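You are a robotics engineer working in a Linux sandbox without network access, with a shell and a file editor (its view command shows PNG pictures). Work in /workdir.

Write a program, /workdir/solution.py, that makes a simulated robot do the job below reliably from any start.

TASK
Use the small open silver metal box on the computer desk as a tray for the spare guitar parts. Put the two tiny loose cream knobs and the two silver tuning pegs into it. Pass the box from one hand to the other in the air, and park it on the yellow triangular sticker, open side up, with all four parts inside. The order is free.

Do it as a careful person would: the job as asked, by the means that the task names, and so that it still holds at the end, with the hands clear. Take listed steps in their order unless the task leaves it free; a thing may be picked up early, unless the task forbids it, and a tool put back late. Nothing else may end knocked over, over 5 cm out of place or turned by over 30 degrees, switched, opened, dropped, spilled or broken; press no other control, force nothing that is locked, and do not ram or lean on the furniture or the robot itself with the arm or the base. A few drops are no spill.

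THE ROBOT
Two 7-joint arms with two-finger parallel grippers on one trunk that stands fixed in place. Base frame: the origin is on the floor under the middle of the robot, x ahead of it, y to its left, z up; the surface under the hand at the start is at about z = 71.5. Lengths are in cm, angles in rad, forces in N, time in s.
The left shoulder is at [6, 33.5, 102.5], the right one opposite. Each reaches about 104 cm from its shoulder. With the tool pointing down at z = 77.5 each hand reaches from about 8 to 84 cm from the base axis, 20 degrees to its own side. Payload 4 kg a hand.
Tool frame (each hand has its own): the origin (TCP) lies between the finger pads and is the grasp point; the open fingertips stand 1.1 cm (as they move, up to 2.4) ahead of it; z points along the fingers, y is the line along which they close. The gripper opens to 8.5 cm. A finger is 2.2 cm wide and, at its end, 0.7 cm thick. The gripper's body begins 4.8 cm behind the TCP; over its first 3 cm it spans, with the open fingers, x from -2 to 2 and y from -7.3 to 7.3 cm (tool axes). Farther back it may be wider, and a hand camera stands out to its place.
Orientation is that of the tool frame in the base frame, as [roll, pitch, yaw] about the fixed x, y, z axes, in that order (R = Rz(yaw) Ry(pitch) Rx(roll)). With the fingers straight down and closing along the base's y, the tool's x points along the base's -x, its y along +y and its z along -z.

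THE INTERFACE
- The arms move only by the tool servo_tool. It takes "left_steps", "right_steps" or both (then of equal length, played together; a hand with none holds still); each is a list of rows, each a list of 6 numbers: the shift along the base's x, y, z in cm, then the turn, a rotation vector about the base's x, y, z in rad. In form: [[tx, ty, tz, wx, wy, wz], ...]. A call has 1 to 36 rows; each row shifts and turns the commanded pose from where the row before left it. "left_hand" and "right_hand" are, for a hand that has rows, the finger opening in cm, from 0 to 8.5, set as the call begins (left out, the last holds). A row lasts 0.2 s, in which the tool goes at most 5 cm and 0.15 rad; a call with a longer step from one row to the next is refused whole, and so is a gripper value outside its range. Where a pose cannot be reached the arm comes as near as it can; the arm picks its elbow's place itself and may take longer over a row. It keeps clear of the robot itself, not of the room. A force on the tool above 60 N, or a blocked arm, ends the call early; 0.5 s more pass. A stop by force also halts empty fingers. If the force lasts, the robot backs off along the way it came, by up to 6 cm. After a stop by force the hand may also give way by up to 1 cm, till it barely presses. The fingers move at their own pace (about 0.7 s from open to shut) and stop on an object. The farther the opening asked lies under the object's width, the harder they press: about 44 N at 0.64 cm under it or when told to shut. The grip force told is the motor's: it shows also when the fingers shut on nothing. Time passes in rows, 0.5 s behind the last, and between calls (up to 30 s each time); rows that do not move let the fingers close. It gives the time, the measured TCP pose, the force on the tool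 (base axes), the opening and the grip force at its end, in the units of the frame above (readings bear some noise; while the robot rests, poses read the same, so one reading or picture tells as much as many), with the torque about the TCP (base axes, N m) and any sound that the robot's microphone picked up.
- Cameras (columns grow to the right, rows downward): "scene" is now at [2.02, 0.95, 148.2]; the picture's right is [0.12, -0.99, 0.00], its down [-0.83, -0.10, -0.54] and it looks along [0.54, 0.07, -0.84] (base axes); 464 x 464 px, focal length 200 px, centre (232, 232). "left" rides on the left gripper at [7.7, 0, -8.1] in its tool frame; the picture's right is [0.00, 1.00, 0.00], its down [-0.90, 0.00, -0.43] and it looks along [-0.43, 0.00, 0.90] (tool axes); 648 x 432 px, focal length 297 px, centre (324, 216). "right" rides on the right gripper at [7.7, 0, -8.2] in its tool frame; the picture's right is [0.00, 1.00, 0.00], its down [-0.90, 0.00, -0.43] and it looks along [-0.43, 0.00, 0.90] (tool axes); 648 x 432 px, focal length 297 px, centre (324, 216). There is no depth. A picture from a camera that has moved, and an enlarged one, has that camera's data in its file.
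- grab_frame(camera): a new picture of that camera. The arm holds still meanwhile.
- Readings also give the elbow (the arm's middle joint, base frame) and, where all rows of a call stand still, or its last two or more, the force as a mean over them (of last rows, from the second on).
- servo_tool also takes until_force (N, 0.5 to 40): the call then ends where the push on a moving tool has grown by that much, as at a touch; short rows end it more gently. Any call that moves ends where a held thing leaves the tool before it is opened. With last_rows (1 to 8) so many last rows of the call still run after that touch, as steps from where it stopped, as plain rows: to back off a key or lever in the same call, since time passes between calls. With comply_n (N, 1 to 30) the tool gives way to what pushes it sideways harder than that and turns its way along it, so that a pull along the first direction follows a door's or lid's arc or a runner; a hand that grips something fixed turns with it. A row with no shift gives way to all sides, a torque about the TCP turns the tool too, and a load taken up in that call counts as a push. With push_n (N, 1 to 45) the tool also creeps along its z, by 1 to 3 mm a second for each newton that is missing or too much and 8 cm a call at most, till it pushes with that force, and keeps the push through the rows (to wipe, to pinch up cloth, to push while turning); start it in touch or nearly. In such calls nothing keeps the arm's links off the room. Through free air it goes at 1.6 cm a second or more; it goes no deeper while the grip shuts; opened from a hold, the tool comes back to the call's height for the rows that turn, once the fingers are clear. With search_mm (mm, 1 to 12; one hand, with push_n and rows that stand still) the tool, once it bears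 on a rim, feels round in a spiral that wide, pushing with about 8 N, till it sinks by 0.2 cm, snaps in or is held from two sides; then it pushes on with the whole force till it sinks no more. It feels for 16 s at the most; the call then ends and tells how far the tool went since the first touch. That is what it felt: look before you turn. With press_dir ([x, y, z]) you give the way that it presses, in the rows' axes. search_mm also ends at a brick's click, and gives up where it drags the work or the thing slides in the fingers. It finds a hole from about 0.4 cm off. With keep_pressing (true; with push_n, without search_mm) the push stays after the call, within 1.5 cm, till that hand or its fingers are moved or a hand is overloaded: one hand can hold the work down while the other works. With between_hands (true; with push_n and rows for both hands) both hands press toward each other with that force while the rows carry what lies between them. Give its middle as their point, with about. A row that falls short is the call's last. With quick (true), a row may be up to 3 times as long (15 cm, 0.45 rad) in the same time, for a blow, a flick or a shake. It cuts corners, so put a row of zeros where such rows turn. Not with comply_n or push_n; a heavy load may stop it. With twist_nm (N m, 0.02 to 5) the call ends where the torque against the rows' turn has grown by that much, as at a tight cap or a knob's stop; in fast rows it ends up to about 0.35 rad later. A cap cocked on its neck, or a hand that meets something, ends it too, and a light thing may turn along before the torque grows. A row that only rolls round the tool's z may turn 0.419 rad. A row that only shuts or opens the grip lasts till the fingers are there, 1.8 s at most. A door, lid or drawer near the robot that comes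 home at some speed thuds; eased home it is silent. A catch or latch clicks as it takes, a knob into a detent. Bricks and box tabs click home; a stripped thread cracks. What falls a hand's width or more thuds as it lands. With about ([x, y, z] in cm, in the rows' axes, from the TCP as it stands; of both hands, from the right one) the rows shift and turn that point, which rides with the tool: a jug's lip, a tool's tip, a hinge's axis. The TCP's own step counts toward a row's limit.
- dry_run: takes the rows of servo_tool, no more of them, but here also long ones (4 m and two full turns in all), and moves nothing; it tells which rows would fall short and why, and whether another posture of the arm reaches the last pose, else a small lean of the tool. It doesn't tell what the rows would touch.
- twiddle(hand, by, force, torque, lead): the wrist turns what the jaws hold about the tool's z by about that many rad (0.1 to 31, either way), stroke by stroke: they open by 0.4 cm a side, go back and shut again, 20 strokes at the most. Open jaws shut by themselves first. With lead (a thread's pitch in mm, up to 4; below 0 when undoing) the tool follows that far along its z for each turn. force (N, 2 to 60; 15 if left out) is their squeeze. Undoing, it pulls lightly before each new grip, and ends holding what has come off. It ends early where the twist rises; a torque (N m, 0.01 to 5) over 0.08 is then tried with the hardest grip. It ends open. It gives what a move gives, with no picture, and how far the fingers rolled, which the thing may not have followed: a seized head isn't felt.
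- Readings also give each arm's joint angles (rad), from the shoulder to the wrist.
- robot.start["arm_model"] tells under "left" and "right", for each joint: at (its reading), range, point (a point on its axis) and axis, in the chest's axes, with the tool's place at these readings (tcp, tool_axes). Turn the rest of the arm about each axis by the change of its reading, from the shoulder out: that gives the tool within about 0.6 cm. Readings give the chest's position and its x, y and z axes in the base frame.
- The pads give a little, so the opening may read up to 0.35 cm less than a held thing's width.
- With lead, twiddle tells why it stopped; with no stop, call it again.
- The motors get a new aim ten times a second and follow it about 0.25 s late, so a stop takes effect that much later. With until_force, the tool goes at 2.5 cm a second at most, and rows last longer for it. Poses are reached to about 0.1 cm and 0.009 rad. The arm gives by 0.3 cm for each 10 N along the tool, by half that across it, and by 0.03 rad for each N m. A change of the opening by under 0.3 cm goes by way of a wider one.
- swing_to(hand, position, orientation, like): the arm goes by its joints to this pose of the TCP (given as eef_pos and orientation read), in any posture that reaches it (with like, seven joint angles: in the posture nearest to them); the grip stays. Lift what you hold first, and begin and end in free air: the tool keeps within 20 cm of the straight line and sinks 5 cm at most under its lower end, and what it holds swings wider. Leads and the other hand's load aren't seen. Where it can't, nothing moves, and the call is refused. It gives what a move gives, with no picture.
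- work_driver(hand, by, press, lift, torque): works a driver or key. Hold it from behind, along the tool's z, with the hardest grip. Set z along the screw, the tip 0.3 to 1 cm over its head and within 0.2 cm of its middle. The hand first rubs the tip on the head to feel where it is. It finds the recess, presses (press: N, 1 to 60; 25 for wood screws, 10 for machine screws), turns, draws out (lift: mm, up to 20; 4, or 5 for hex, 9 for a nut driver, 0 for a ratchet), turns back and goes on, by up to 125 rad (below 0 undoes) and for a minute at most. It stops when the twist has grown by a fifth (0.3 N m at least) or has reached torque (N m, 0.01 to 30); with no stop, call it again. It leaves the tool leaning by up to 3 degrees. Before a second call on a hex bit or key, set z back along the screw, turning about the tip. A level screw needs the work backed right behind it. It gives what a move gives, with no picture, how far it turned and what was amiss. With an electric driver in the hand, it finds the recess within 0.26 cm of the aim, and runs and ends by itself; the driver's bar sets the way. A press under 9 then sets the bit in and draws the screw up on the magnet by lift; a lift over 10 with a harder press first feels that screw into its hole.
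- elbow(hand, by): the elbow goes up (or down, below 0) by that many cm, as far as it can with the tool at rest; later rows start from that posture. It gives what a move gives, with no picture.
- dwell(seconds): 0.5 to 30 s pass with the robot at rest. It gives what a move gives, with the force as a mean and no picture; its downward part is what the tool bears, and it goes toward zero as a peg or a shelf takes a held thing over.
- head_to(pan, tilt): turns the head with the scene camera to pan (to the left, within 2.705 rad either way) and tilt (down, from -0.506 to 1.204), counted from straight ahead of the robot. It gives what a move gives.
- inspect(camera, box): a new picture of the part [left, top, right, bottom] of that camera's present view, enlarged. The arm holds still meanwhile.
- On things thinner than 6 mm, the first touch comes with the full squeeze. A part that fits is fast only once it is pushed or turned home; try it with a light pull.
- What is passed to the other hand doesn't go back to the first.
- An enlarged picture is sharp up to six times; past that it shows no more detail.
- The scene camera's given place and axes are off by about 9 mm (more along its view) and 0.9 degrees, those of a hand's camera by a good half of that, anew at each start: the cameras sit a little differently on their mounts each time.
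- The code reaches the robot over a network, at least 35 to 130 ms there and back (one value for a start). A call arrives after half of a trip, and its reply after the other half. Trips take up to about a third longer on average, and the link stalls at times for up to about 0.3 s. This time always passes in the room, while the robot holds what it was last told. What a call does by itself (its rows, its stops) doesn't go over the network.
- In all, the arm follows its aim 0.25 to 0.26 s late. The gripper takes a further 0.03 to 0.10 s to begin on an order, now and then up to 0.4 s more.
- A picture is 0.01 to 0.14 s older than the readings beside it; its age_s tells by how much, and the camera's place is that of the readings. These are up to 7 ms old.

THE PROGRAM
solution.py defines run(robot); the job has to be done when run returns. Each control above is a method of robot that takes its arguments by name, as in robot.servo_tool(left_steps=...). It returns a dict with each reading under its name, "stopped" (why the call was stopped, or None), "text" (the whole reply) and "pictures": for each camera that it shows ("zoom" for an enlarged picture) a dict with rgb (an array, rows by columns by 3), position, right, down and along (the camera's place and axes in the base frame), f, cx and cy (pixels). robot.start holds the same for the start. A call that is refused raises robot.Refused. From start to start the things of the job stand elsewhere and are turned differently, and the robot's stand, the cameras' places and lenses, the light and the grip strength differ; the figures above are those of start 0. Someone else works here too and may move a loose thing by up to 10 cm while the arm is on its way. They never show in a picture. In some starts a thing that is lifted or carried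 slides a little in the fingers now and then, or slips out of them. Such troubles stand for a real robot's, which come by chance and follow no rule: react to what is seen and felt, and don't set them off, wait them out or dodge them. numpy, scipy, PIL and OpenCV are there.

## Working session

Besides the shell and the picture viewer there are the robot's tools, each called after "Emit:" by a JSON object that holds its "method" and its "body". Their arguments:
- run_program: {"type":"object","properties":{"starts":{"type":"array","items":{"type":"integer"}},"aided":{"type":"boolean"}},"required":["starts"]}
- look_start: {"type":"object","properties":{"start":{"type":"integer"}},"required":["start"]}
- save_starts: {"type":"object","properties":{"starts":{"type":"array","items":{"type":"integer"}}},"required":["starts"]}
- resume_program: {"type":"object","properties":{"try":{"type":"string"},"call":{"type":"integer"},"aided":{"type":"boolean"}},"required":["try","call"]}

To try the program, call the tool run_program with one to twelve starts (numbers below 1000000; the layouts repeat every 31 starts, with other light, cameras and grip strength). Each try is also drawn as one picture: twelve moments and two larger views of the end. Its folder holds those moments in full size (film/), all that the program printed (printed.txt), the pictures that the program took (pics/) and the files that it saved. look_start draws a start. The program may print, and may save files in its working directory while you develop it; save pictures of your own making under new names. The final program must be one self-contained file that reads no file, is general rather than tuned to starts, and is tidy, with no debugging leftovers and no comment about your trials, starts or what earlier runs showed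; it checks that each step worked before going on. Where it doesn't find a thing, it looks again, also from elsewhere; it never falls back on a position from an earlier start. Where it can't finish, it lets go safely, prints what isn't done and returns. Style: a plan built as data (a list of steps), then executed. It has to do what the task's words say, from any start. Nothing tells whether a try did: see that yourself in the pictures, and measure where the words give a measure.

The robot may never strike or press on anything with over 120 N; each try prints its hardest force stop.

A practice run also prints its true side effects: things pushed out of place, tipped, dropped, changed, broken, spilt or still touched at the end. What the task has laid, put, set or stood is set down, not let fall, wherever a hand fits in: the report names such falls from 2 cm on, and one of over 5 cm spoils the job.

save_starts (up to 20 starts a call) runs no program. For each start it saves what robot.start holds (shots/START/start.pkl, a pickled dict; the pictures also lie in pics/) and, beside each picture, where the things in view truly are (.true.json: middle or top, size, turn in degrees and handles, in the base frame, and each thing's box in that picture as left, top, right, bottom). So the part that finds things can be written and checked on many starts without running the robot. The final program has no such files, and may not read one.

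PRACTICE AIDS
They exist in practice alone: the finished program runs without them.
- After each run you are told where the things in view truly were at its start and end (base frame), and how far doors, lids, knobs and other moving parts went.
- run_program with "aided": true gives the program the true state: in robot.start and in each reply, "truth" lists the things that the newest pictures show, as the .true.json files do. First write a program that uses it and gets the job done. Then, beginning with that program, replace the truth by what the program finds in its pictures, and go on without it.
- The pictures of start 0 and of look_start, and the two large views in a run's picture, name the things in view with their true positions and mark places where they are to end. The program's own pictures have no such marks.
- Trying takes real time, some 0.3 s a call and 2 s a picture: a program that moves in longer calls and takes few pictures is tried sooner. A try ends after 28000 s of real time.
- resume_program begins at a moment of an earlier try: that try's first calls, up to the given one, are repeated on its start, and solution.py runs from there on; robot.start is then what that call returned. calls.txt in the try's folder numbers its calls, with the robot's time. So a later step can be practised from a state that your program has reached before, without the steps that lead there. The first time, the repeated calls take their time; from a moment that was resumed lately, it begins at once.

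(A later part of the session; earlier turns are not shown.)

```bash
cd /workdir; cat src/40_grasps.py src/60_planner.py
```

```text
# ---------------------------------------------------------------- ways to hold things

@dataclass
class Grip:
    """Where the pads meet a thing, in its frame. Without an axis they close across its z from any side."""
    point: tuple
    axis: tuple
    width: float
    opening: float
    depth: float        # how far the pads' lowest corner goes below the point
    cost: float = 0.0
    offsets: tuple = (0.0,)


GRIPS = {
    "knob": [Grip((0, 0, 1.2), None, 1.1, opening, 0.65, cost, (0, -0.3, 0.3, -0.55, 0.55))
             for opening, cost in ((3.0, 0), (2.2, 0.5))]
    + [Grip((0, 0, 0.9), (0, 0, 1), 1.8, 3.4, 0.45)],               # both ends
    "peg": [Grip((-1.0, 0, 2.45), None, 0.6, 2.6, 0.55),            # post
            Grip((-1.1, 0, 0.7), (0, 1, 0), 1.6, 3.6, 0.45, 1.0),   # body
            Grip((1.55, 0, 0.87), (0, 1, 0), 1.75, 3.6, 0.6, 1.2),  # button
            Grip((1.55, 0, 0.87), (0, 0, 1), 1.75, 3.6, 0.6, 1.2),
            Grip((0, 0, 0.75), (1, 0, 0), 4.3, 6.0, 0.5, 2.0)],     # both ends
    "box": [Grip((x, 0, 2.4), (0, 1, 0), BOX_WIDTH, 8.5, 1.3, 0.1 * abs(x)) for x in (-4.2, -3, 0, 3, 4.2)]
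    + [Grip((s * (BOX_LENGTH - WALL) / 2, 0, 2.5), (1, 0, 0), WALL, 2.6, 1.1, 2.0) for s in (-1, 1)]
    + [Grip((x, s * (BOX_WIDTH - WALL) / 2, 2.5), (0, 1, 0), WALL, 2.6, 1.1, 2.5)
       for x in (-3, 0, 3) for s in (-1, 1)],
}
TILTS = (0, 10, 20, 28, 35, 42, 48, 54, 60, 66)
SCOOP_TILTS = (54, 60, 64, 68, 71, 74, 76)


@dataclass
class Grasp:
    tool: np.ndarray
    grip: Grip
    cost: float


def tool_at(corner, azimuth, tilt, flipped, width):
    """The tool pose that puts the pads' lowest corner on a point."""
    axes = aim(azimuth, tilt, flipped)
    return pose(corner + axes @ (PAD_HALF if flipped else -PAD_HALF, 0, -tip_reach(width)), axes)


def chord_middle(depth, tilt):
    """How far the middle of the pads' level chord, `depth` over their lowest corner, lies ahead of that corner."""
    t = np.radians(max(tilt, 0.01))
    return (min(depth / np.tan(t), (2 * PAD_HALF - depth * np.sin(t)) / np.cos(t)) - depth * np.tan(t)) / 2


def grasps_of(thing, scooping=False):
    """For each grip that suits the way the thing lies, its grasps from all sides. They lean with a leaning box.

    Scooping grasps reach far under things: they hold with the very fingertips, nearly level, with the camera on top.
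    """
    base = thing.frame if thing.kind == "box" else pose()
    thing = Thing(thing.kind, np.linalg.inv(base) @ thing.frame)
    axes, lowest = thing.frame[:3, :3], thing.bottom()
    for grip in GRIPS[thing.kind]:
        rolling = grip.axis is None and abs(axes[2, 2]) < 0.9
        if grip.axis is None and not rolling:
            azimuths = np.arange(0, 360, 5 if scooping else 10)
        else:
            closing = unit(np.cross(UP, axes[:, 2])) if rolling else axes @ grip.axis
            if abs(closing[2]) > 0.35:
                continue
            azimuths = heading(closing) + np.array([-90, 90])
        point = carry(thing.frame, grip.point)
        depth = min(grip.depth + 0.1 * scooping, point[2] - lowest - (0.1 if rolling else 0.25))
        if scooping:
            holds = [(tilt, True, beyond, 2 - 3 * beyond) for tilt in SCOOP_TILTS for beyond in (0.05, 0.25, 0.5)]
        else:
            holds = [(tilt, flipped, offset - chord_middle(depth, tilt), 0.3 * flipped + 4 * offset ** 2 + abs(offset))
                     for tilt, flipped, offset in itertools.product(TILTS, (False, True), grip.offsets)]
        aheads = [about_z(azimuth)[:, 0] for azimuth in azimuths]
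        yield grip, [Grasp(base @ tool_at(point - depth * UP + beyond * ahead, azimuth, tilt, flipped, grip.width),
                           grip, grip.cost + 2 * rolling + (tilt / 40) ** 2 + cost)
                     for azimuth, ahead in zip(azimuths, aheads) for tilt, flipped, beyond, cost in holds]


def shortfall(clearance, wanted):
    """A cost that grows from 0 to 1 as a clearance shrinks from what is wanted to nothing."""
    return np.maximum(1 - clearance / wanted, 0) ** 2


# ---------------------------------------------------------------- choosing poses

STANDOFF = 8.0      # how far before a thing the hand stops for a last look
HOVER = 5.0         # how high over its place a thing is brought before it is lowered
PASS_HEIGHT = 6.0
RELEASE = 0.7       # how much the fingers open inside the box


@dataclass
class Pick:
    hand: str
    grip: Grip
    way_in: np.ndarray      # poses from the standoff to the grasp
    way_out: np.ndarray
    posture: np.ndarray


def inside(box, thing):
    x, y, z = carry(np.linalg.inv(box.frame), carry(thing.frame, (0, 0, 0.6)))
    return abs(x) < BOX_LENGTH / 2 and abs(y) < BOX_WIDTH / 2 and 0 < z < BOX_HEIGHT


class Planner:
    """Picks, from many candidates, the poses that leave the most room and that the arms can reach."""

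    def __init__(self, body):
        self.body = body
        self.takes = []     # each grip of the box with its grasps, in the box's frame
        for grip, grasps in grasps_of(Thing("box", np.eye(4))):
            room = INSIDES["box"].clearance(np.array([g.tool for g in grasps]), finger_balls(grip.opening))
            if room.max() > 0.3:
                self.takes.append((grip, list(itertools.compress(grasps, room > 0.3))))

    def clear_grasps(self, thing, scooping):
        """The grasps at which the hand touches nothing, best first. Unless it scoops, it can come straight in."""
        body = self.body
        fixed = body.furniture() + TRUNK + [s for box in body.known("box") if box is not thing for s in box.bulk()]
        furniture, itself = Obstacles(fixed), Obstacles(thing.solids())
        neighbours = body.loose(but=[thing])
        if thing.kind == "box":
            neighbours += [s for part in body.stowed(thing) for s in part.solids()]
        graze = 0.25 if thing.kind == "knob" else -0.1
        found = []
        for grip, grasps in grasps_of(thing, scooping):
            tools, costs = np.array([g.tool for g in grasps]), np.array([g.cost for g in grasps])
            kept = np.flatnonzero(np.any([arm.reaches(tools) for arm in body.arms.values()], 0))
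            wide, shut = hand_balls(grip.opening), finger_balls(grip.width)
            upper, pads = wide[wide[:, 3] > 0], wide[wide[:, 3] == 0]
            lifts = np.clip(0.15 - furniture.clearance(tools[kept], np.vstack([pads, shut[shut[:, 3] == 0]])), 0, 0.25)
            tools[kept], costs[kept] = shifted(tools[kept], lifts[:, None] * UP), costs[kept] + 6 * lifts
            if scooping:
                checks = [(furniture, upper, (0,), 0.0, 0.8, 6)]
            else:
                checks = [(furniture, upper, (0, 3, 5.5, STANDOFF), 0.5, 2.0, 3),
                          (furniture, pads, (3, 5.5, STANDOFF), 0.5, 1.5, 1)]
            checks += [(furniture, pads, (0,), 0.1, 0.2, 1), (itself, wide, (0, 1.5), 0.15, 0.4, 1),
                       (itself, finger_balls(grip.width + 0.5), (0,), 0.1, 0.2, 1)]
            if neighbours:
                checks += [(Obstacles(neighbours), wide, (0, 1, 2.5, 5), -graze, 0.8, 2),
                           (Obstacles(neighbours), shut, (0,), -graze, 0.6, 2)]
            for obstacles, balls, backs, least, wanted, weight in checks:
                room = np.min([obstacles.clearance(backed(tools[kept], back), balls) for back in backs], 0)
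                costs[kept] += weight * shortfall(room, wanted)
                kept = kept[room > least]
            found += [Grasp(tools[i], grip, costs[i]) for i in kept]
        return sorted(found, key=lambda grasp: grasp.cost)[:80 if scooping else None]

    def straight_ways(self, thing, grasp):
        """The way in along the fingers, and a way out: straight up where there is room, else from under things."""
        obstacles = Obstacles(self.body.furniture() + TRUNK + self.body.loose(but=[thing]))
        balls = np.vstack([hand_balls(grasp.grip.width), Load.taken(thing, grasp.tool, grasp.grip).balls()])
        back, side = -grasp.tool[:3, 2], grasp.tool[:3, 1]
        level = unit(back * (1, 1, 0))
        options = [(UP, end) for end in (4.5 * UP, 3.5 * UP + 2 * level, 2.5 * UP + 3.5 * level, 6 * back, 9 * back)]
        options += [(back, 9 * back)] + [(0.6 * UP, 0.6 * UP + slide, 3 * UP + slide)
                                         for slide in (6 * level, 6 * side, -6 * side, 10 * level, 9 * side, -9 * side)]
        best, highest = None, -np.inf
        for number, shifts in enumerate(options):
            if 2.7 - 0.05 * number < highest:
                break
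            poses = [shifted(grasp.tool, shift) for shift in shifts]
            room = obstacles.clearance(along(poses, 6), balls)
            merit = min(room[-1], 2) + min(room.min(), 0.7) - 0.05 * number
            if room[-1] > 1 and room.min() > -0.25 and merit > highest:
                best, highest = poses if number else poses[1:], merit
        return best and ([backed(grasp.tool, distance) for distance in (STANDOFF, STANDOFF / 2, 0)], best)

    def scooping_ways(self, thing, grasp):
        """A way in on which the fingers tip up as they go under something, and the same way out."""
        obstacles = Obstacles(self.body.furniture() + TRUNK + self.body.loose(but=[thing]))
        level = unit(-grasp.tool[:3, 2] * (1, 1, 0))
        side = np.cross(level, UP)
        near = shifted(grasp.tool, 1.5 * level + 0.2 * UP)
        tips = carry(near, (0, 0, tip_reach(grasp.grip.width)))
        ends = [shifted(turned(near, tips, side, turn), back * level + aside * side + up * UP)
                for back, aside, up, turn in itertools.product((2, 4, 6), (-1.5, 0, 1.5), (0.4, 1.2), (0, 6, 12, 18))]
        tracks = np.array([along([near, end], 5) for end in ends])
        wrist = np.array([(0, 0, -self.body.arms["right"].wrist, 6.5)])
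        hand_room, wrist_room = (obstacles.clearance(tracks.reshape(-1, 4, 4), balls).reshape(-1, 5)
                                 for balls in (hand_balls(grasp.grip.opening, fine=False), wrist))
        best = np.argmax(3 * np.minimum(hand_room[:, 1:].min(1), 0.4) + np.minimum(hand_room[:, -1], 1.5)
                         + 0.5 * np.minimum(wrist_room.min(1), 2))
        if hand_room[best].min() < 0 or hand_room[best, -1] < 0.6:
            return None
        return [*tracks[best, ::-2], grasp.tool], list(tracks[best, ::2])

    def pick(self, thing, hands, sequel, scooping):
        """The best pick for which `sequel(hand, load)` finds routes that go on from it, or None."""
        body, best, lowest, extras = self.body, None, np.inf, {}
        find_ways, margin = (self.scooping_ways, 0.2) if scooping else (self.straight_ways, 0.7)
        for grasp in self.clear_grasps(thing, scooping):
            if grasp.cost + 1.0 > lowest:
                break
            load = Load.taken(thing, grasp.tool, grasp.grip)
            attitude = grasp.tool[2, :3] if grasp.grip.axis is None else load.frame[:3].ravel()
            for hand in hands:
                alike = (hand, grasp.grip.width, *np.round(attitude, 1))
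                if grasp.cost + extras.get(alike, 0) + 0.5 > lowest or extras.get(alike) == np.inf:
                    continue
                ways = body.arms[hand].reaches(grasp.tool) and find_ways(thing, grasp)
                routes = body.routes(hand, ways[0] + ways[1][-1:], margin=margin) if ways else ()
                if not len(routes):
                    continue
                then, cost = sequel(hand, load)[:2]
                extras[alike] = cost + (then.cost.min() if len(then) else 0)
                if len(then):
                    cost += grasp.cost + (routes.cost + 0.4 * then.costs_from(routes.last).min(1)).min()
                    if cost < lowest:
                        lowest = cost
                        best = Pick(hand, grasp.grip, *map(np.array, ways), routes.best(body.joints(hand), then))
        return best

    def park(self, hand, load):
        return self.stand(hand, load, self.body.sticker)

    def stand(self, hand, load, spot):
        """The routes, cost and tool pose for setting a load down on a spot, pointing at the right shoulder."""
        body = self.body
        bearing = heading(spot - body.arms["right"].shoulder)
        turns = np.arange(-90, 270, 10)
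        axes = Rotation.align_vectors([UP], [load.up])[0].as_matrix() @ load.frame[:3, :3]
        rest = pose(-Thing(load.thing.kind, pose(axes=axes)).bottom() * UP, about_z(-heading(axes[:, 0])) @ axes)
        frames = np.array([pose(spot, about_z(bearing + turn)) @ rest for turn in turns])
        tools = frames @ np.linalg.inv(load.frame)
        around = Obstacles(body.furniture()[1:] + body.loose(but=[load.thing]))
        load_room = around.clearance(frames, load.thing.balls())
        hand_room = np.min([around.clearance(t, hand_balls(load.grip.opening))
                            for t in (tools, backed(tools, 3), shifted(tools, HOVER * UP))], 0)
        costs = 6 * np.sin(np.radians(turns)) ** 2 + 8 * shortfall(load_room, 4) + 3 * shortfall(hand_room, 2)
        for i in np.argsort(costs):
            if load_room[i] > 0.5 and hand_room[i] > 0.4:
                routes = body.routes(hand, [shifted(tools[i], HOVER * UP), tools[i], backed(tools[i], 6)])
                if len(routes) and routes.cost.min() < 3:
                    return routes, costs[i], tools[i]
        return (), np.inf, None

    def aside(self, hand, load):
        """The same for a free place on the desk's front strip, clear of the sticker and in reach of both hands."""
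        body = self.body
        places = carry(body.desk, [(x, y, 0) for x in (6, 9, 12) for y in range(-66, -8, 2)])
        room = Obstacles(body.furniture()[1:] + body.loose(but=[load.thing])).distance(places + 3 * UP)
        room = np.minimum(room, np.linalg.norm(places - body.sticker, axis=1) - 7)
        costs = 200 * shortfall(room, 8) + np.linalg.norm(places - carry(body.desk, (8, -26, 0)), axis=1)
        options = (self.stand(hand, load, place) for place in places[np.argsort(costs)[:8]])
        return next((option for option in options if len(option[0])), ((), np.inf, None))

    def takes_beside(self, load):
        """The grasps of a held box, in its frame, that leave room for the hand that holds it, best first."""
        giving = np.linalg.inv(load.frame)
        hand = Obstacles([s for back in (0, 3, 6) for s in hand_solids(backed(giving, back), load.grip.opening)])
        takes = []
        for grip, grasps in self.takes:
            tools = np.array([g.tool for g in grasps])
            room = np.min([hand.clearance(backed(tools, back), hand_balls(grip.opening)) for back in (0, 3)], 0)
            takes += [Grasp(g.tool, grip, g.cost + 5 * shortfall(r, 3.5)) for g, r in zip(grasps, room) if r > 1.2]
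        return sorted(takes, key=lambda grasp: grasp.cost)

    def meeting(self, giver, load):
        """The giver's routes, the cost and the taker's grasp for a pass in the air over the free desk."""
        body, taker, giving = self.body, OTHER[giver], np.linalg.inv(load.frame)
        sites = [(x, y, turn) for x in (7, 10) for y in (-10, -16, -22) for turn in range(0, 360, 15)]
        boxes = body.desk @ np.array([pose((x, y, PASS_HEIGHT), about_z(turn)) for x, y, turn in sites])
        around = Obstacles(body.furniture() + TRUNK + body.loose(but=[load.thing]))

        def room_for(tools, opening):
            balls = hand_balls(opening, fine=False)
            return np.min([around.clearance(backed(tools, back), balls) for back in (0, STANDOFF)], 0)

        def strain(arm, tools):
            line = tools[:, :3, 3] - arm.wrist * tools[:, :3, 2] - arm.shoulder
            return (np.where(arm.reaches(tools), 0, np.inf) + ((np.linalg.norm(line, axis=1) - 52) / 18) ** 2
                    - 1.5 * (unit(line) * tools[:, :3, 2]).sum(1))

        room = np.minimum(room_for(boxes @ giving, load.grip.opening), around.clearance(boxes, load.thing.balls()))
        site_costs = np.where(room > 2.5, strain(body.arms[giver], boxes @ giving), np.inf)
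        for take in self.takes_beside(load)[:8]:
            taken = Load.taken(load.thing, load.thing.frame @ take.tool, take.grip)
            parking, park_cost, _ = self.park(taker, taken)
            if not len(parking):
                continue
            tools = boxes @ take.tool
            costs = np.where(room_for(tools, take.grip.opening) > 2.5,
                             site_costs + strain(body.arms[taker], tools), np.inf)
            for i in np.argsort(costs)[:min(4, np.isfinite(costs).sum())]:
                gives = body.routes(giver, [boxes[i] @ giving, backed(boxes[i] @ giving, STANDOFF)],
                                    hand_solids(tools[i], take.grip.opening))
                if not len(gives):
                    continue
                arm = body.arms[giver].solids(gives.first[np.argmin(gives.cost)], load.grip.width)
                takings = body.routes(taker, [backed(tools[i], STANDOFF), tools[i]], arm)
                if len(takings):
                    cost = take.cost + park_cost + (takings.cost + 0.4 * parking.costs_from(takings.last).min(1)).min()
                    return gives, cost, take
        return (), np.inf, None

    def drop(self, hand, load):
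        """The routes, cost and tool pose for setting a part down in the box: on its floor, else on what it holds."""
        box, = self.body.known("box")
        contents = self.body.stowed(box)
        for avoided, tipping, extra in ((contents, (0, 30), 0), (contents, (30, 80), 0), ([], (0, 30), 30)):
            routes, cost, tool = self.drop_between(hand, load, box, avoided, tipping)
            if len(routes):
                break
        return routes, cost + extra, tool

    def drop_poses(self, hand, load, box, tipping):
        """Tool poses that stand a part on the box's floor, tipped by an angle within a range, and their costs.

        Knobs are packed towards the far end of the box and pegs towards the near one.
        """
        held, fingers = load.balls(), finger_balls(load.width + RELEASE)
        natural = np.degrees(np.arccos(np.clip(-load.up[2], -1, 1)))
        outward = np.sign(box.frame[:3, 0] @ (box.place - self.body.arms["right"].shoulder))
        end = outward if load.thing.kind == "knob" else -outward
        spots = np.array([(x, y, FLOOR + 0.1) for x in np.arange(-4.5, 4.6, 0.3) for y in (-1.2, -0.5, 0, 0.5, 1.2)])
        tools, costs = [np.empty((0, 4, 4))], [np.empty(0)]
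        for azimuth, tilt, flipped in itertools.product(range(0, 360, 15), {round(natural), 0, 15, 28, 40}, (0, 1)):
            axes = aim(azimuth, tilt, flipped)
            points = held[:, :3] @ axes.T
            low, high = (points - held[:, 3:]).min(0), (points + held[:, 3:]).max(0)
            origin = -(low + high) / 2
            origin[2] = -min(low[2], (fingers[:, :3] @ axes.T)[:, 2].min() - 0.1)
            tipped = np.degrees(np.arccos(np.clip(axes[2] @ load.up, -1, 1)))
            reached = self.body.arms[hand].reaches(box.frame @ pose(origin + HOVER * UP, axes))
            if tipping[0] <= tipped < tipping[1] and tilt < 60 and reached:
                tools.append(box.frame @ shifted(np.tile(pose(origin, axes), (len(spots), 1, 1)), spots))
                costs.append((tipped / 15) ** 2 + 0.5 * (4 - end * spots[:, 0] + (high[0] - low[0]) / 2))
        return np.concatenate(tools), np.concatenate(costs)

    def drop_between(self, hand, load, box, contents, tipping):
        """The best of those poses at which the part and the fingers fit between the walls and the contents."""
        body = self.body
        held, fingers = load.balls(), finger_balls(load.width + RELEASE)
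        tools, costs = self.drop_poses(hand, load, box, tipping)
        near = [s for thing in contents for s in thing.solids()] + [s.within(box.frame) for s in box_walls(2.5)]
        shadows = Obstacles([Solid(s.frame, (*s.half[:2], 9), s.pad, s.round) if lean(s.frame) < 10 else s
                             for s in near])
        room = shadows.clearance(tools, held)
        fits = room > 0.3
        falls = np.array([0, 0.6, 1.1])
        tools = np.concatenate([shifted(tools[fits], fall * UP) for fall in falls])
        costs = ((costs + 6 * shortfall(room, 0.9))[fits] + 1.5 * falls[:, None]).ravel()
        balls, pads = np.vstack([HAND_BODY, fingers]), fingers[fingers[:, 3] == 0]
        walls = Obstacles(near)
        around = Obstacles(body.furniture()[1:] + body.loose(but=[load.thing, box]) + box.solids())
        order, best, failed = np.argsort(costs), ((), np.inf, None), set()
        for chunk in np.array_split(order, len(order) // 400 + 1):
            if not len(chunk) or costs[chunk[0]] > best[1]:
                break
            chunk = chunk[walls.clearance(tools[chunk], pads[::4]) > 0.2]
            room = np.minimum(walls.clearance(tools[chunk], pads), around.clearance(tools[chunk], balls))
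            chunk, room = chunk[room > 0.2], room[room > 0.2]
            for cost, i in sorted(zip(costs[chunk] + 3 * shortfall(room, 0.7), chunk)):
                way, track = tools[i][:3, :3].tobytes(), along([tools[i], shifted(tools[i], HOVER * UP)], 6)
                if cost < best[1] and way not in failed and around.clearance(track, balls).min() > 0.2:
                    routes = body.routes(hand, [track[-1], tools[i]])
                    if len(routes) and routes.cost.min() < 4:
                        best = routes, cost, tools[i]
                    else:
                        failed.add(way)
        return best
```

```bash
cd /workdir; cat src/45_paths.py; grep -v '^    #' runs/022_start117/trace.txt | head -80
```

```text
# ---------------------------------------------------------------- ways through the room

class PathFinder:
    """Finds a way through joint space that keeps an arm clear, and what it carries low over clear ground."""
    SWEEP = np.array([60, 70, 45, 50, 25, 33, 10.0])    # cm that the hand moves for a radian of each joint
    GROUND = Obstacles(CLEAR_GROUND)
    OVER_GROUND, OVER_DESK = (Obstacles([Solid(solid.frame, (*solid.half[:2], 99)) for solid in solids])
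                              for solids in (CLEAR_GROUND, [DESK_TOP]))

    def __init__(self, arm, balls, obstacles, desk, load, random):
        self.arm, self.balls, self.obstacles = arm, balls, obstacles
        self.desk, self.load, self.random = desk, load, random
        self.ends = self.at_ends = self.margin = None

    def plan(self, start, goal):
        """The postures to swing through."""
        self.ends, self.margin = np.array([start, goal]), 1.2
        self.at_ends = self.arm.clearance(self.ends, self.balls, self.obstacles)
        sketches = [[start, goal]] + [self.low_way() for _ in range(3)]
        ways = [way for sketch in sketches for way in self.relaxed(sketch)]
        for margin in (1.8, 1.8, 1.2):
            if not ways:
                self.margin = margin
                sketch, self.margin = self.search(start, goal), 1.15
                ways = self.relaxed(sketch)
        if not ways:
            raise Trouble("no free way for the arm")
        return self.corners(min(ways, key=lambda way: way[0])[1], 7 if self.load else 60)[1:]

    def room(self, joints):
        """Positive where the arm keeps its margin, which shrinks towards ends that are tighter themselves."""
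        at_ends = self.at_ends - 0.2 * abs(self.at_ends) - 0.15
        near_ends = (at_ends + 0.06 * self.length(joints[:, None], self.ends)).min(1)
        return self.arm.clearance(joints, self.balls, self.obstacles) - np.minimum(self.margin, near_ends)

    def load_places(self, tools):
        return carry(np.linalg.inv(self.desk) @ tools, [self.load.frame[:3, 3]])[:, 0]

    def strain(self, joints):
        """What each cm of a way costs at these postures."""
        tools, links, gaps = self.arm.gaps(joints, self.balls, self.obstacles)
        pressure = np.hstack([shortfall(links, 5.5), shortfall(gaps, np.where(self.balls[:, 3] > 0, 3.6, 3.0))])
        total = (1 + 20 * np.linalg.norm(pressure, axis=1) + 150 * shortfall(np.hstack([links, gaps]).min(1), 2.2)
                 + 3 * shortfall(self.arm.slack(joints), 0.3))
        if self.load:
            places = self.load_places(tools)
            away = self.GROUND.distance(places)
            total += 0.8 * np.hypot(np.maximum(away - 2.5, 0), 1)
            for region, weight in ((self.OVER_GROUND, 11), (self.OVER_DESK, 18)):
                total += weight * (1 + np.tanh(region.distance(places) / (1.2 + 0.3 * away)))
            if self.load.thing.kind == "box":
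                total += 300 * (1 - tools[:, 2, :3] @ self.load.up)
        return total

    def low_postures(self, ends, count=12000):
        """Random postures that hold the load a little over the furniture between two places."""
        places = self.random.uniform((1, ends[:, 1].min(), 0), (max(*ends[:, 0], 18), ends[:, 1].max(), 0), (count, 3))
        places = ground(places) + UP * (3 + self.random.exponential(1.5, (count, 1)))
        angles = self.random.uniform((0, 120, 0), (360, 180, 360), (count, 3))
        tools = shifted(np.tile(np.eye(4), (count, 1, 1)), carry(self.desk, places))
        tools[:, :3, :3] = Rotation.from_euler("ZYZ", angles, degrees=True).as_matrix()
        tools = tools @ pose(-self.load.frame[:3, 3])
        joints = self.arm.rough_postures(tools[self.obstacles.clearance(tools, self.balls) > 1.5])
        return self.random.permutation(joints)[:19000]

    def low_way(self, links=30):
        """For a long carry of a part, the cheapest free chain through a random web of low postures, or None."""
        if not self.load or self.load.thing.kind == "box":
            return None
        ends = self.load_places(self.arm.forward(self.ends)[0])
        if np.linalg.norm(ends[1] - ends[0]) < 25:
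            return None
        round_ends = self.ends + self.random.normal(0, 6, (600, 2, 7)) / self.SWEEP
        nodes = np.vstack([self.ends, *round_ends, self.low_postures(ends)])
        strains = self.strain(nodes)
        kept = (strains < 60) & (self.arm.slack(nodes) > 0.1) | (np.arange(len(nodes)) < 2)
        nodes, strains = nodes[kept], strains[kept]
        if len(nodes) <= links:
            return None
        lengths, near = (found[:, 1:] for found in cKDTree(nodes * self.SWEEP).query(nodes * self.SWEEP, links + 1))
        web = sparse.csr_matrix(((lengths * (strains[:, None] + strains[near]) / 2).ravel(), near.ravel(),
                                 links * np.arange(len(nodes) + 1)), (len(nodes), len(nodes)))
        web, tolls, best, lowest = web.maximum(web.T), {}, None, 1e5
        for _ in range(80):
            totals, before = dijkstra(web, indices=0, return_predecessors=True)
            if totals[1] > 0.85 * lowest:
                break
            chain = [1]
            while chain[0]:
                chain.insert(0, before[chain[0]])
            steps = list(zip(chain, chain[1:]))
            for i, j in set(steps) - set(tolls):
                tolls[i, j] = web[i, j] = web[j, i] = self.toll(nodes[[i, j]]) if self.free(nodes[i], nodes[j]) else 1e6
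            if sum(map(tolls.get, steps)) < lowest:
                best, lowest = list(nodes[chain]), sum(map(tolls.get, steps))
        return best

    def toll(self, path):
        return sum(self.length(a, b) * self.strain(self.line(a, b, 3)).mean() for a, b in zip(path, path[1:]))

    def length(self, a, b):
        return np.linalg.norm((a - b) * self.SWEEP, axis=-1)

    def line(self, a, b, step=1.2):
        return np.linspace(a, b, int(self.length(a, b) / step) + 2)

    def free(self, a, b):
        line = self.line(a, b)
        return all(self.room(part).min() > 0 for part in (line[3::7], line) if len(part))

    def extend(self, tree, goal, limit):
        """Grows a tree of (joints, parent) towards a goal; tells whether it grew and whether it arrived."""
        near = int(np.argmin(self.length(np.array([node for node, _ in tree]), goal)))
        line = self.line(tree[near][0], goal)
        count = 1
        while count < min(len(line), limit):
            blocked = self.room(line[count:count + 10]) <= 0
            count += int(np.argmax(blocked)) if blocked.any() else len(blocked)
            if blocked.any():
                break
        if count > 2 or count == len(line):
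            tree.append((line[count - 1], near))
        return count > 2 or count == len(line), count == len(line)

    def search(self, start, goal, rounds=600):
        if self.free(start, goal):
            return [start, goal]
        trees = [[(start, None)], [(goal, None)]]
        for i in range(rounds):
            spread = self.random.choice((0.15, 0.3, 0.6)) * (1 + 2 * i / rounds)
            sample = start + self.random.uniform(-0.1, 1.1) * (goal - start) + self.random.normal(0, spread, 7)
            sample = np.clip(sample, self.arm.low + 0.1, self.arm.high - 0.1)
            mine, other = trees[i % 2], trees[1 - i % 2]
            if self.extend(mine, sample, 21)[0] and self.extend(other, mine[-1][0], np.inf)[1]:
                return self.shorten(self.branch(trees[0])[::-1] + self.branch(trees[1])[1:])
        return None

    @staticmethod
    def branch(tree):
        nodes, index = [], len(tree) - 1
        while index is not None:
            node, index = tree[index]
            nodes.append(node)
        return nodes

    def shorten(self, path):
        for i in range(60):
            if len(path) > 2:
                a, b = sorted(self.random.choice(len(path) - 1, 2, replace=False))
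                cut = [path[k] + self.random.uniform() * (path[k + 1] - path[k]) for k in (a, b)]
                if self.free(*cut):
                    path = path[:a + 1] + cut + path[b + 1:]
            if i % 20 == 19:
                kept = [0]
                while kept[-1] < len(path) - 1:
                    later = range(len(path) - 1, kept[-1] + 1, -1)
                    kept.append(next((k for k in later if self.free(path[kept[-1]], path[k])), kept[-1] + 1))
                path = [path[k] for k in kept]
        return path

    def divided(self, path):
        return np.vstack([self.line(a, b, 6)[:-1] for a, b in zip(path, path[1:])] + [path[-1]])

    def spaced(self, path, step):
        marks = np.r_[0, np.cumsum(self.length(np.array(path[1:]), np.array(path[:-1])))]
        even = np.linspace(0, marks[-1], int(np.clip(marks[-1] / step, 3, 50)) + 1)
        return np.column_stack([np.interp(even, marks, column) for column in np.transpose(path)])

    def relaxed(self, path):
        """Lets a path settle like an elastic band. Gives the toll and the postures of its last free stage, if any."""
        if path is None:
            return []
        probes, stiffness = np.vstack([np.zeros(7), 0.05 * np.eye(7)]), 0.2

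        def cost(flat):
            nodes = np.vstack([band[0], flat.reshape(-1, 7), band[-1]])
            steps = np.diff(nodes, axis=0)
            lengths = np.linalg.norm(steps, axis=1, keepdims=True) + 1e-6
            middles = (nodes[1:] + nodes[:-1])[:, None] / 2
            strains = self.strain(((middles + probes) / self.SWEEP).reshape(-1, 7)).reshape(-1, 8)
            push = lengths * (strains[:, 1:] - strains[:, :1]) / 0.05 / 2
            pull = steps * (strains[:, :1] / lengths + 2 * stiffness)
            slope = push[1:] + push[:-1] + pull[:-1] - pull[1:]
            return (strains[:, :1] * lengths + stiffness * lengths ** 2).sum(), slope.ravel()

        stages, last = [self.divided(path)], np.inf
        for _ in range(10):
            band = self.spaced(stages[-1], 6) * self.SWEEP
            low = np.maximum(band[1:-1] - 5, (self.arm.low + 0.1) * self.SWEEP).ravel()
            high = np.minimum(band[1:-1] + 5, (self.arm.high - 0.1) * self.SWEEP).ravel()
            result = minimize(cost, band[1:-1].ravel(), jac=True, method="L-BFGS-B", options={"maxfun": 10},
                              bounds=np.column_stack([low, np.maximum(low, high)]))
            stages.append(np.vstack([band[0], result.x.reshape(-1, 7), band[-1]]) / self.SWEEP)
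            if result.fun > 0.97 * last:
                break
            last = result.fun
        free = (stage for stage in reversed(stages) if all(map(self.free, stage, stage[1:])))
        return [(self.toll(stage), stage) for stage in itertools.islice(free, 1)]

    def corners(self, path, stride):
        """Fewer postures for the same way, between which the tool goes `stride` at most, nearly straight."""
        path = self.divided(path)
        track = self.arm.forward(path)[0][:, :3, 3]

        def direct(i, k):
            line = self.line(path[i], path[k])
            places = self.arm.forward(line)[0][:, :3, 3]
            return (self.length(path[i:k, None], line).min(1).max() < 3 and np.abs(path[k] - path[i]).max() < 2
                    and np.linalg.norm(track[k] - track[i]) < stride
                    and np.linalg.norm(places - np.linspace(track[i], track[k], len(line)), axis=1).max() < 10
                    and places[:, 2].min() > min(track[i, 2], track[k, 2]) - 2 and self.free(path[i], path[k]))

        kept = [0]
        while kept[-1] < len(path) - 1:
            end = kept[-1] + 1
            while end < len(path) - 1 and direct(kept[-1], end + 1):
                end += 1
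            kept.append(end)
        return path[kept]


  pick_out #31 [0.95] box 0.95 [  8.6  -48.87   0.  ]  2s
  pick_out #31 [0.43, 0.25, 1.18] knob 1.18 [ 30.32 -74.33   9.9 ]  0s
  pick_out #31 [0.43, 1.11] knob 1.11 [ 29.82 -76.07   9.9 ]  0s
  pick_out #31 [0.63] peg 0.63 [  6.9  -17.62   0.  ]  2s
  pick_out #31 [0.42, 0.15, 0.1, 0.19, 0.2] peg 0.42 [ 11.69 -61.78   0.  ]  6s
  survey #31 [0.95, 0.43, 0.25, 1.18, 0.43, 1.11, 0.63, 0.42, 0.15, 0.1, 0.19, 0.2] desk [39.9 40.1 71.5] yaw-0.0 true [] sticker [ 3.06 -6.73  0.1 ] {'left': array([ 0.11, -0.23,  0.34, -0.  , -0.01, -0.  ]), 'right': array([ 0.03, -0.  ,  0.59,  0.  ,  0.  , -0.01])} {'left': 0.8754916022271493, 'right': 0.9161085862623842} 32s
  check #39 [1.03, 0.96] box True [  8.59 -48.86   0.  ]  1s
  check_box_in #59 [0.29] box moved[-5.39 -0.    0.58]  0s
trouble in 'pass the box from the right hand to the left': the left hand shut to 0.00 cm at the box
  check_box_in #70 [0.27] box moved[-5.28  0.    0.67]  0s
trouble in 'pass the box from the right hand to the left': the left hand shut to 0.01 cm at the box
  check_box_in #81 [0.17] box moved[ 2.56 -0.    3.3 ]  0s
trouble in 'pass the box from the right hand to the left': the left hand shut to 0.01 cm at the box
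  check_box_in #92 [0.19] box moved[1.26 0.   3.19]  0s
trouble in 'pass the box from the right hand to the left': the left hand shut to 0.00 cm at the box
  check_box_in #103 [0.28] box moved[-5.4  -0.    0.59]  0s
trouble in 'pass the box from the right hand to the left': the left hand shut to 0.01 cm at the box
  check_box_in #114 [0.2] box moved[0.77 0.   2.84]  0s
trouble in 'pass the box from the right hand to the left': the left hand shut to 0.00 cm at the box
  check_box_in #125 [0.17] box moved[2.71 0.   3.39]  0s
trouble in 'pass the box from the right hand to the left': the left hand shut to 0.00 cm at the box
  check_box_in #136 [0.21] box moved[ 1.04 -0.    3.24]  0s
trouble in 'pass the box from the right hand to the left': the left hand shut to 0.00 cm at the box
  check #151 [0.14] box False [  9. -28.   0.]  0s
not done: pass the box from the right hand to the left
not done: park the box on the sticker
not done: put the first knob into the box
not done: put the second knob into the box
not done: put the first peg into the box
not done: put the second peg into the box
not done: look the result over
cpu 62 sim 355.5
```

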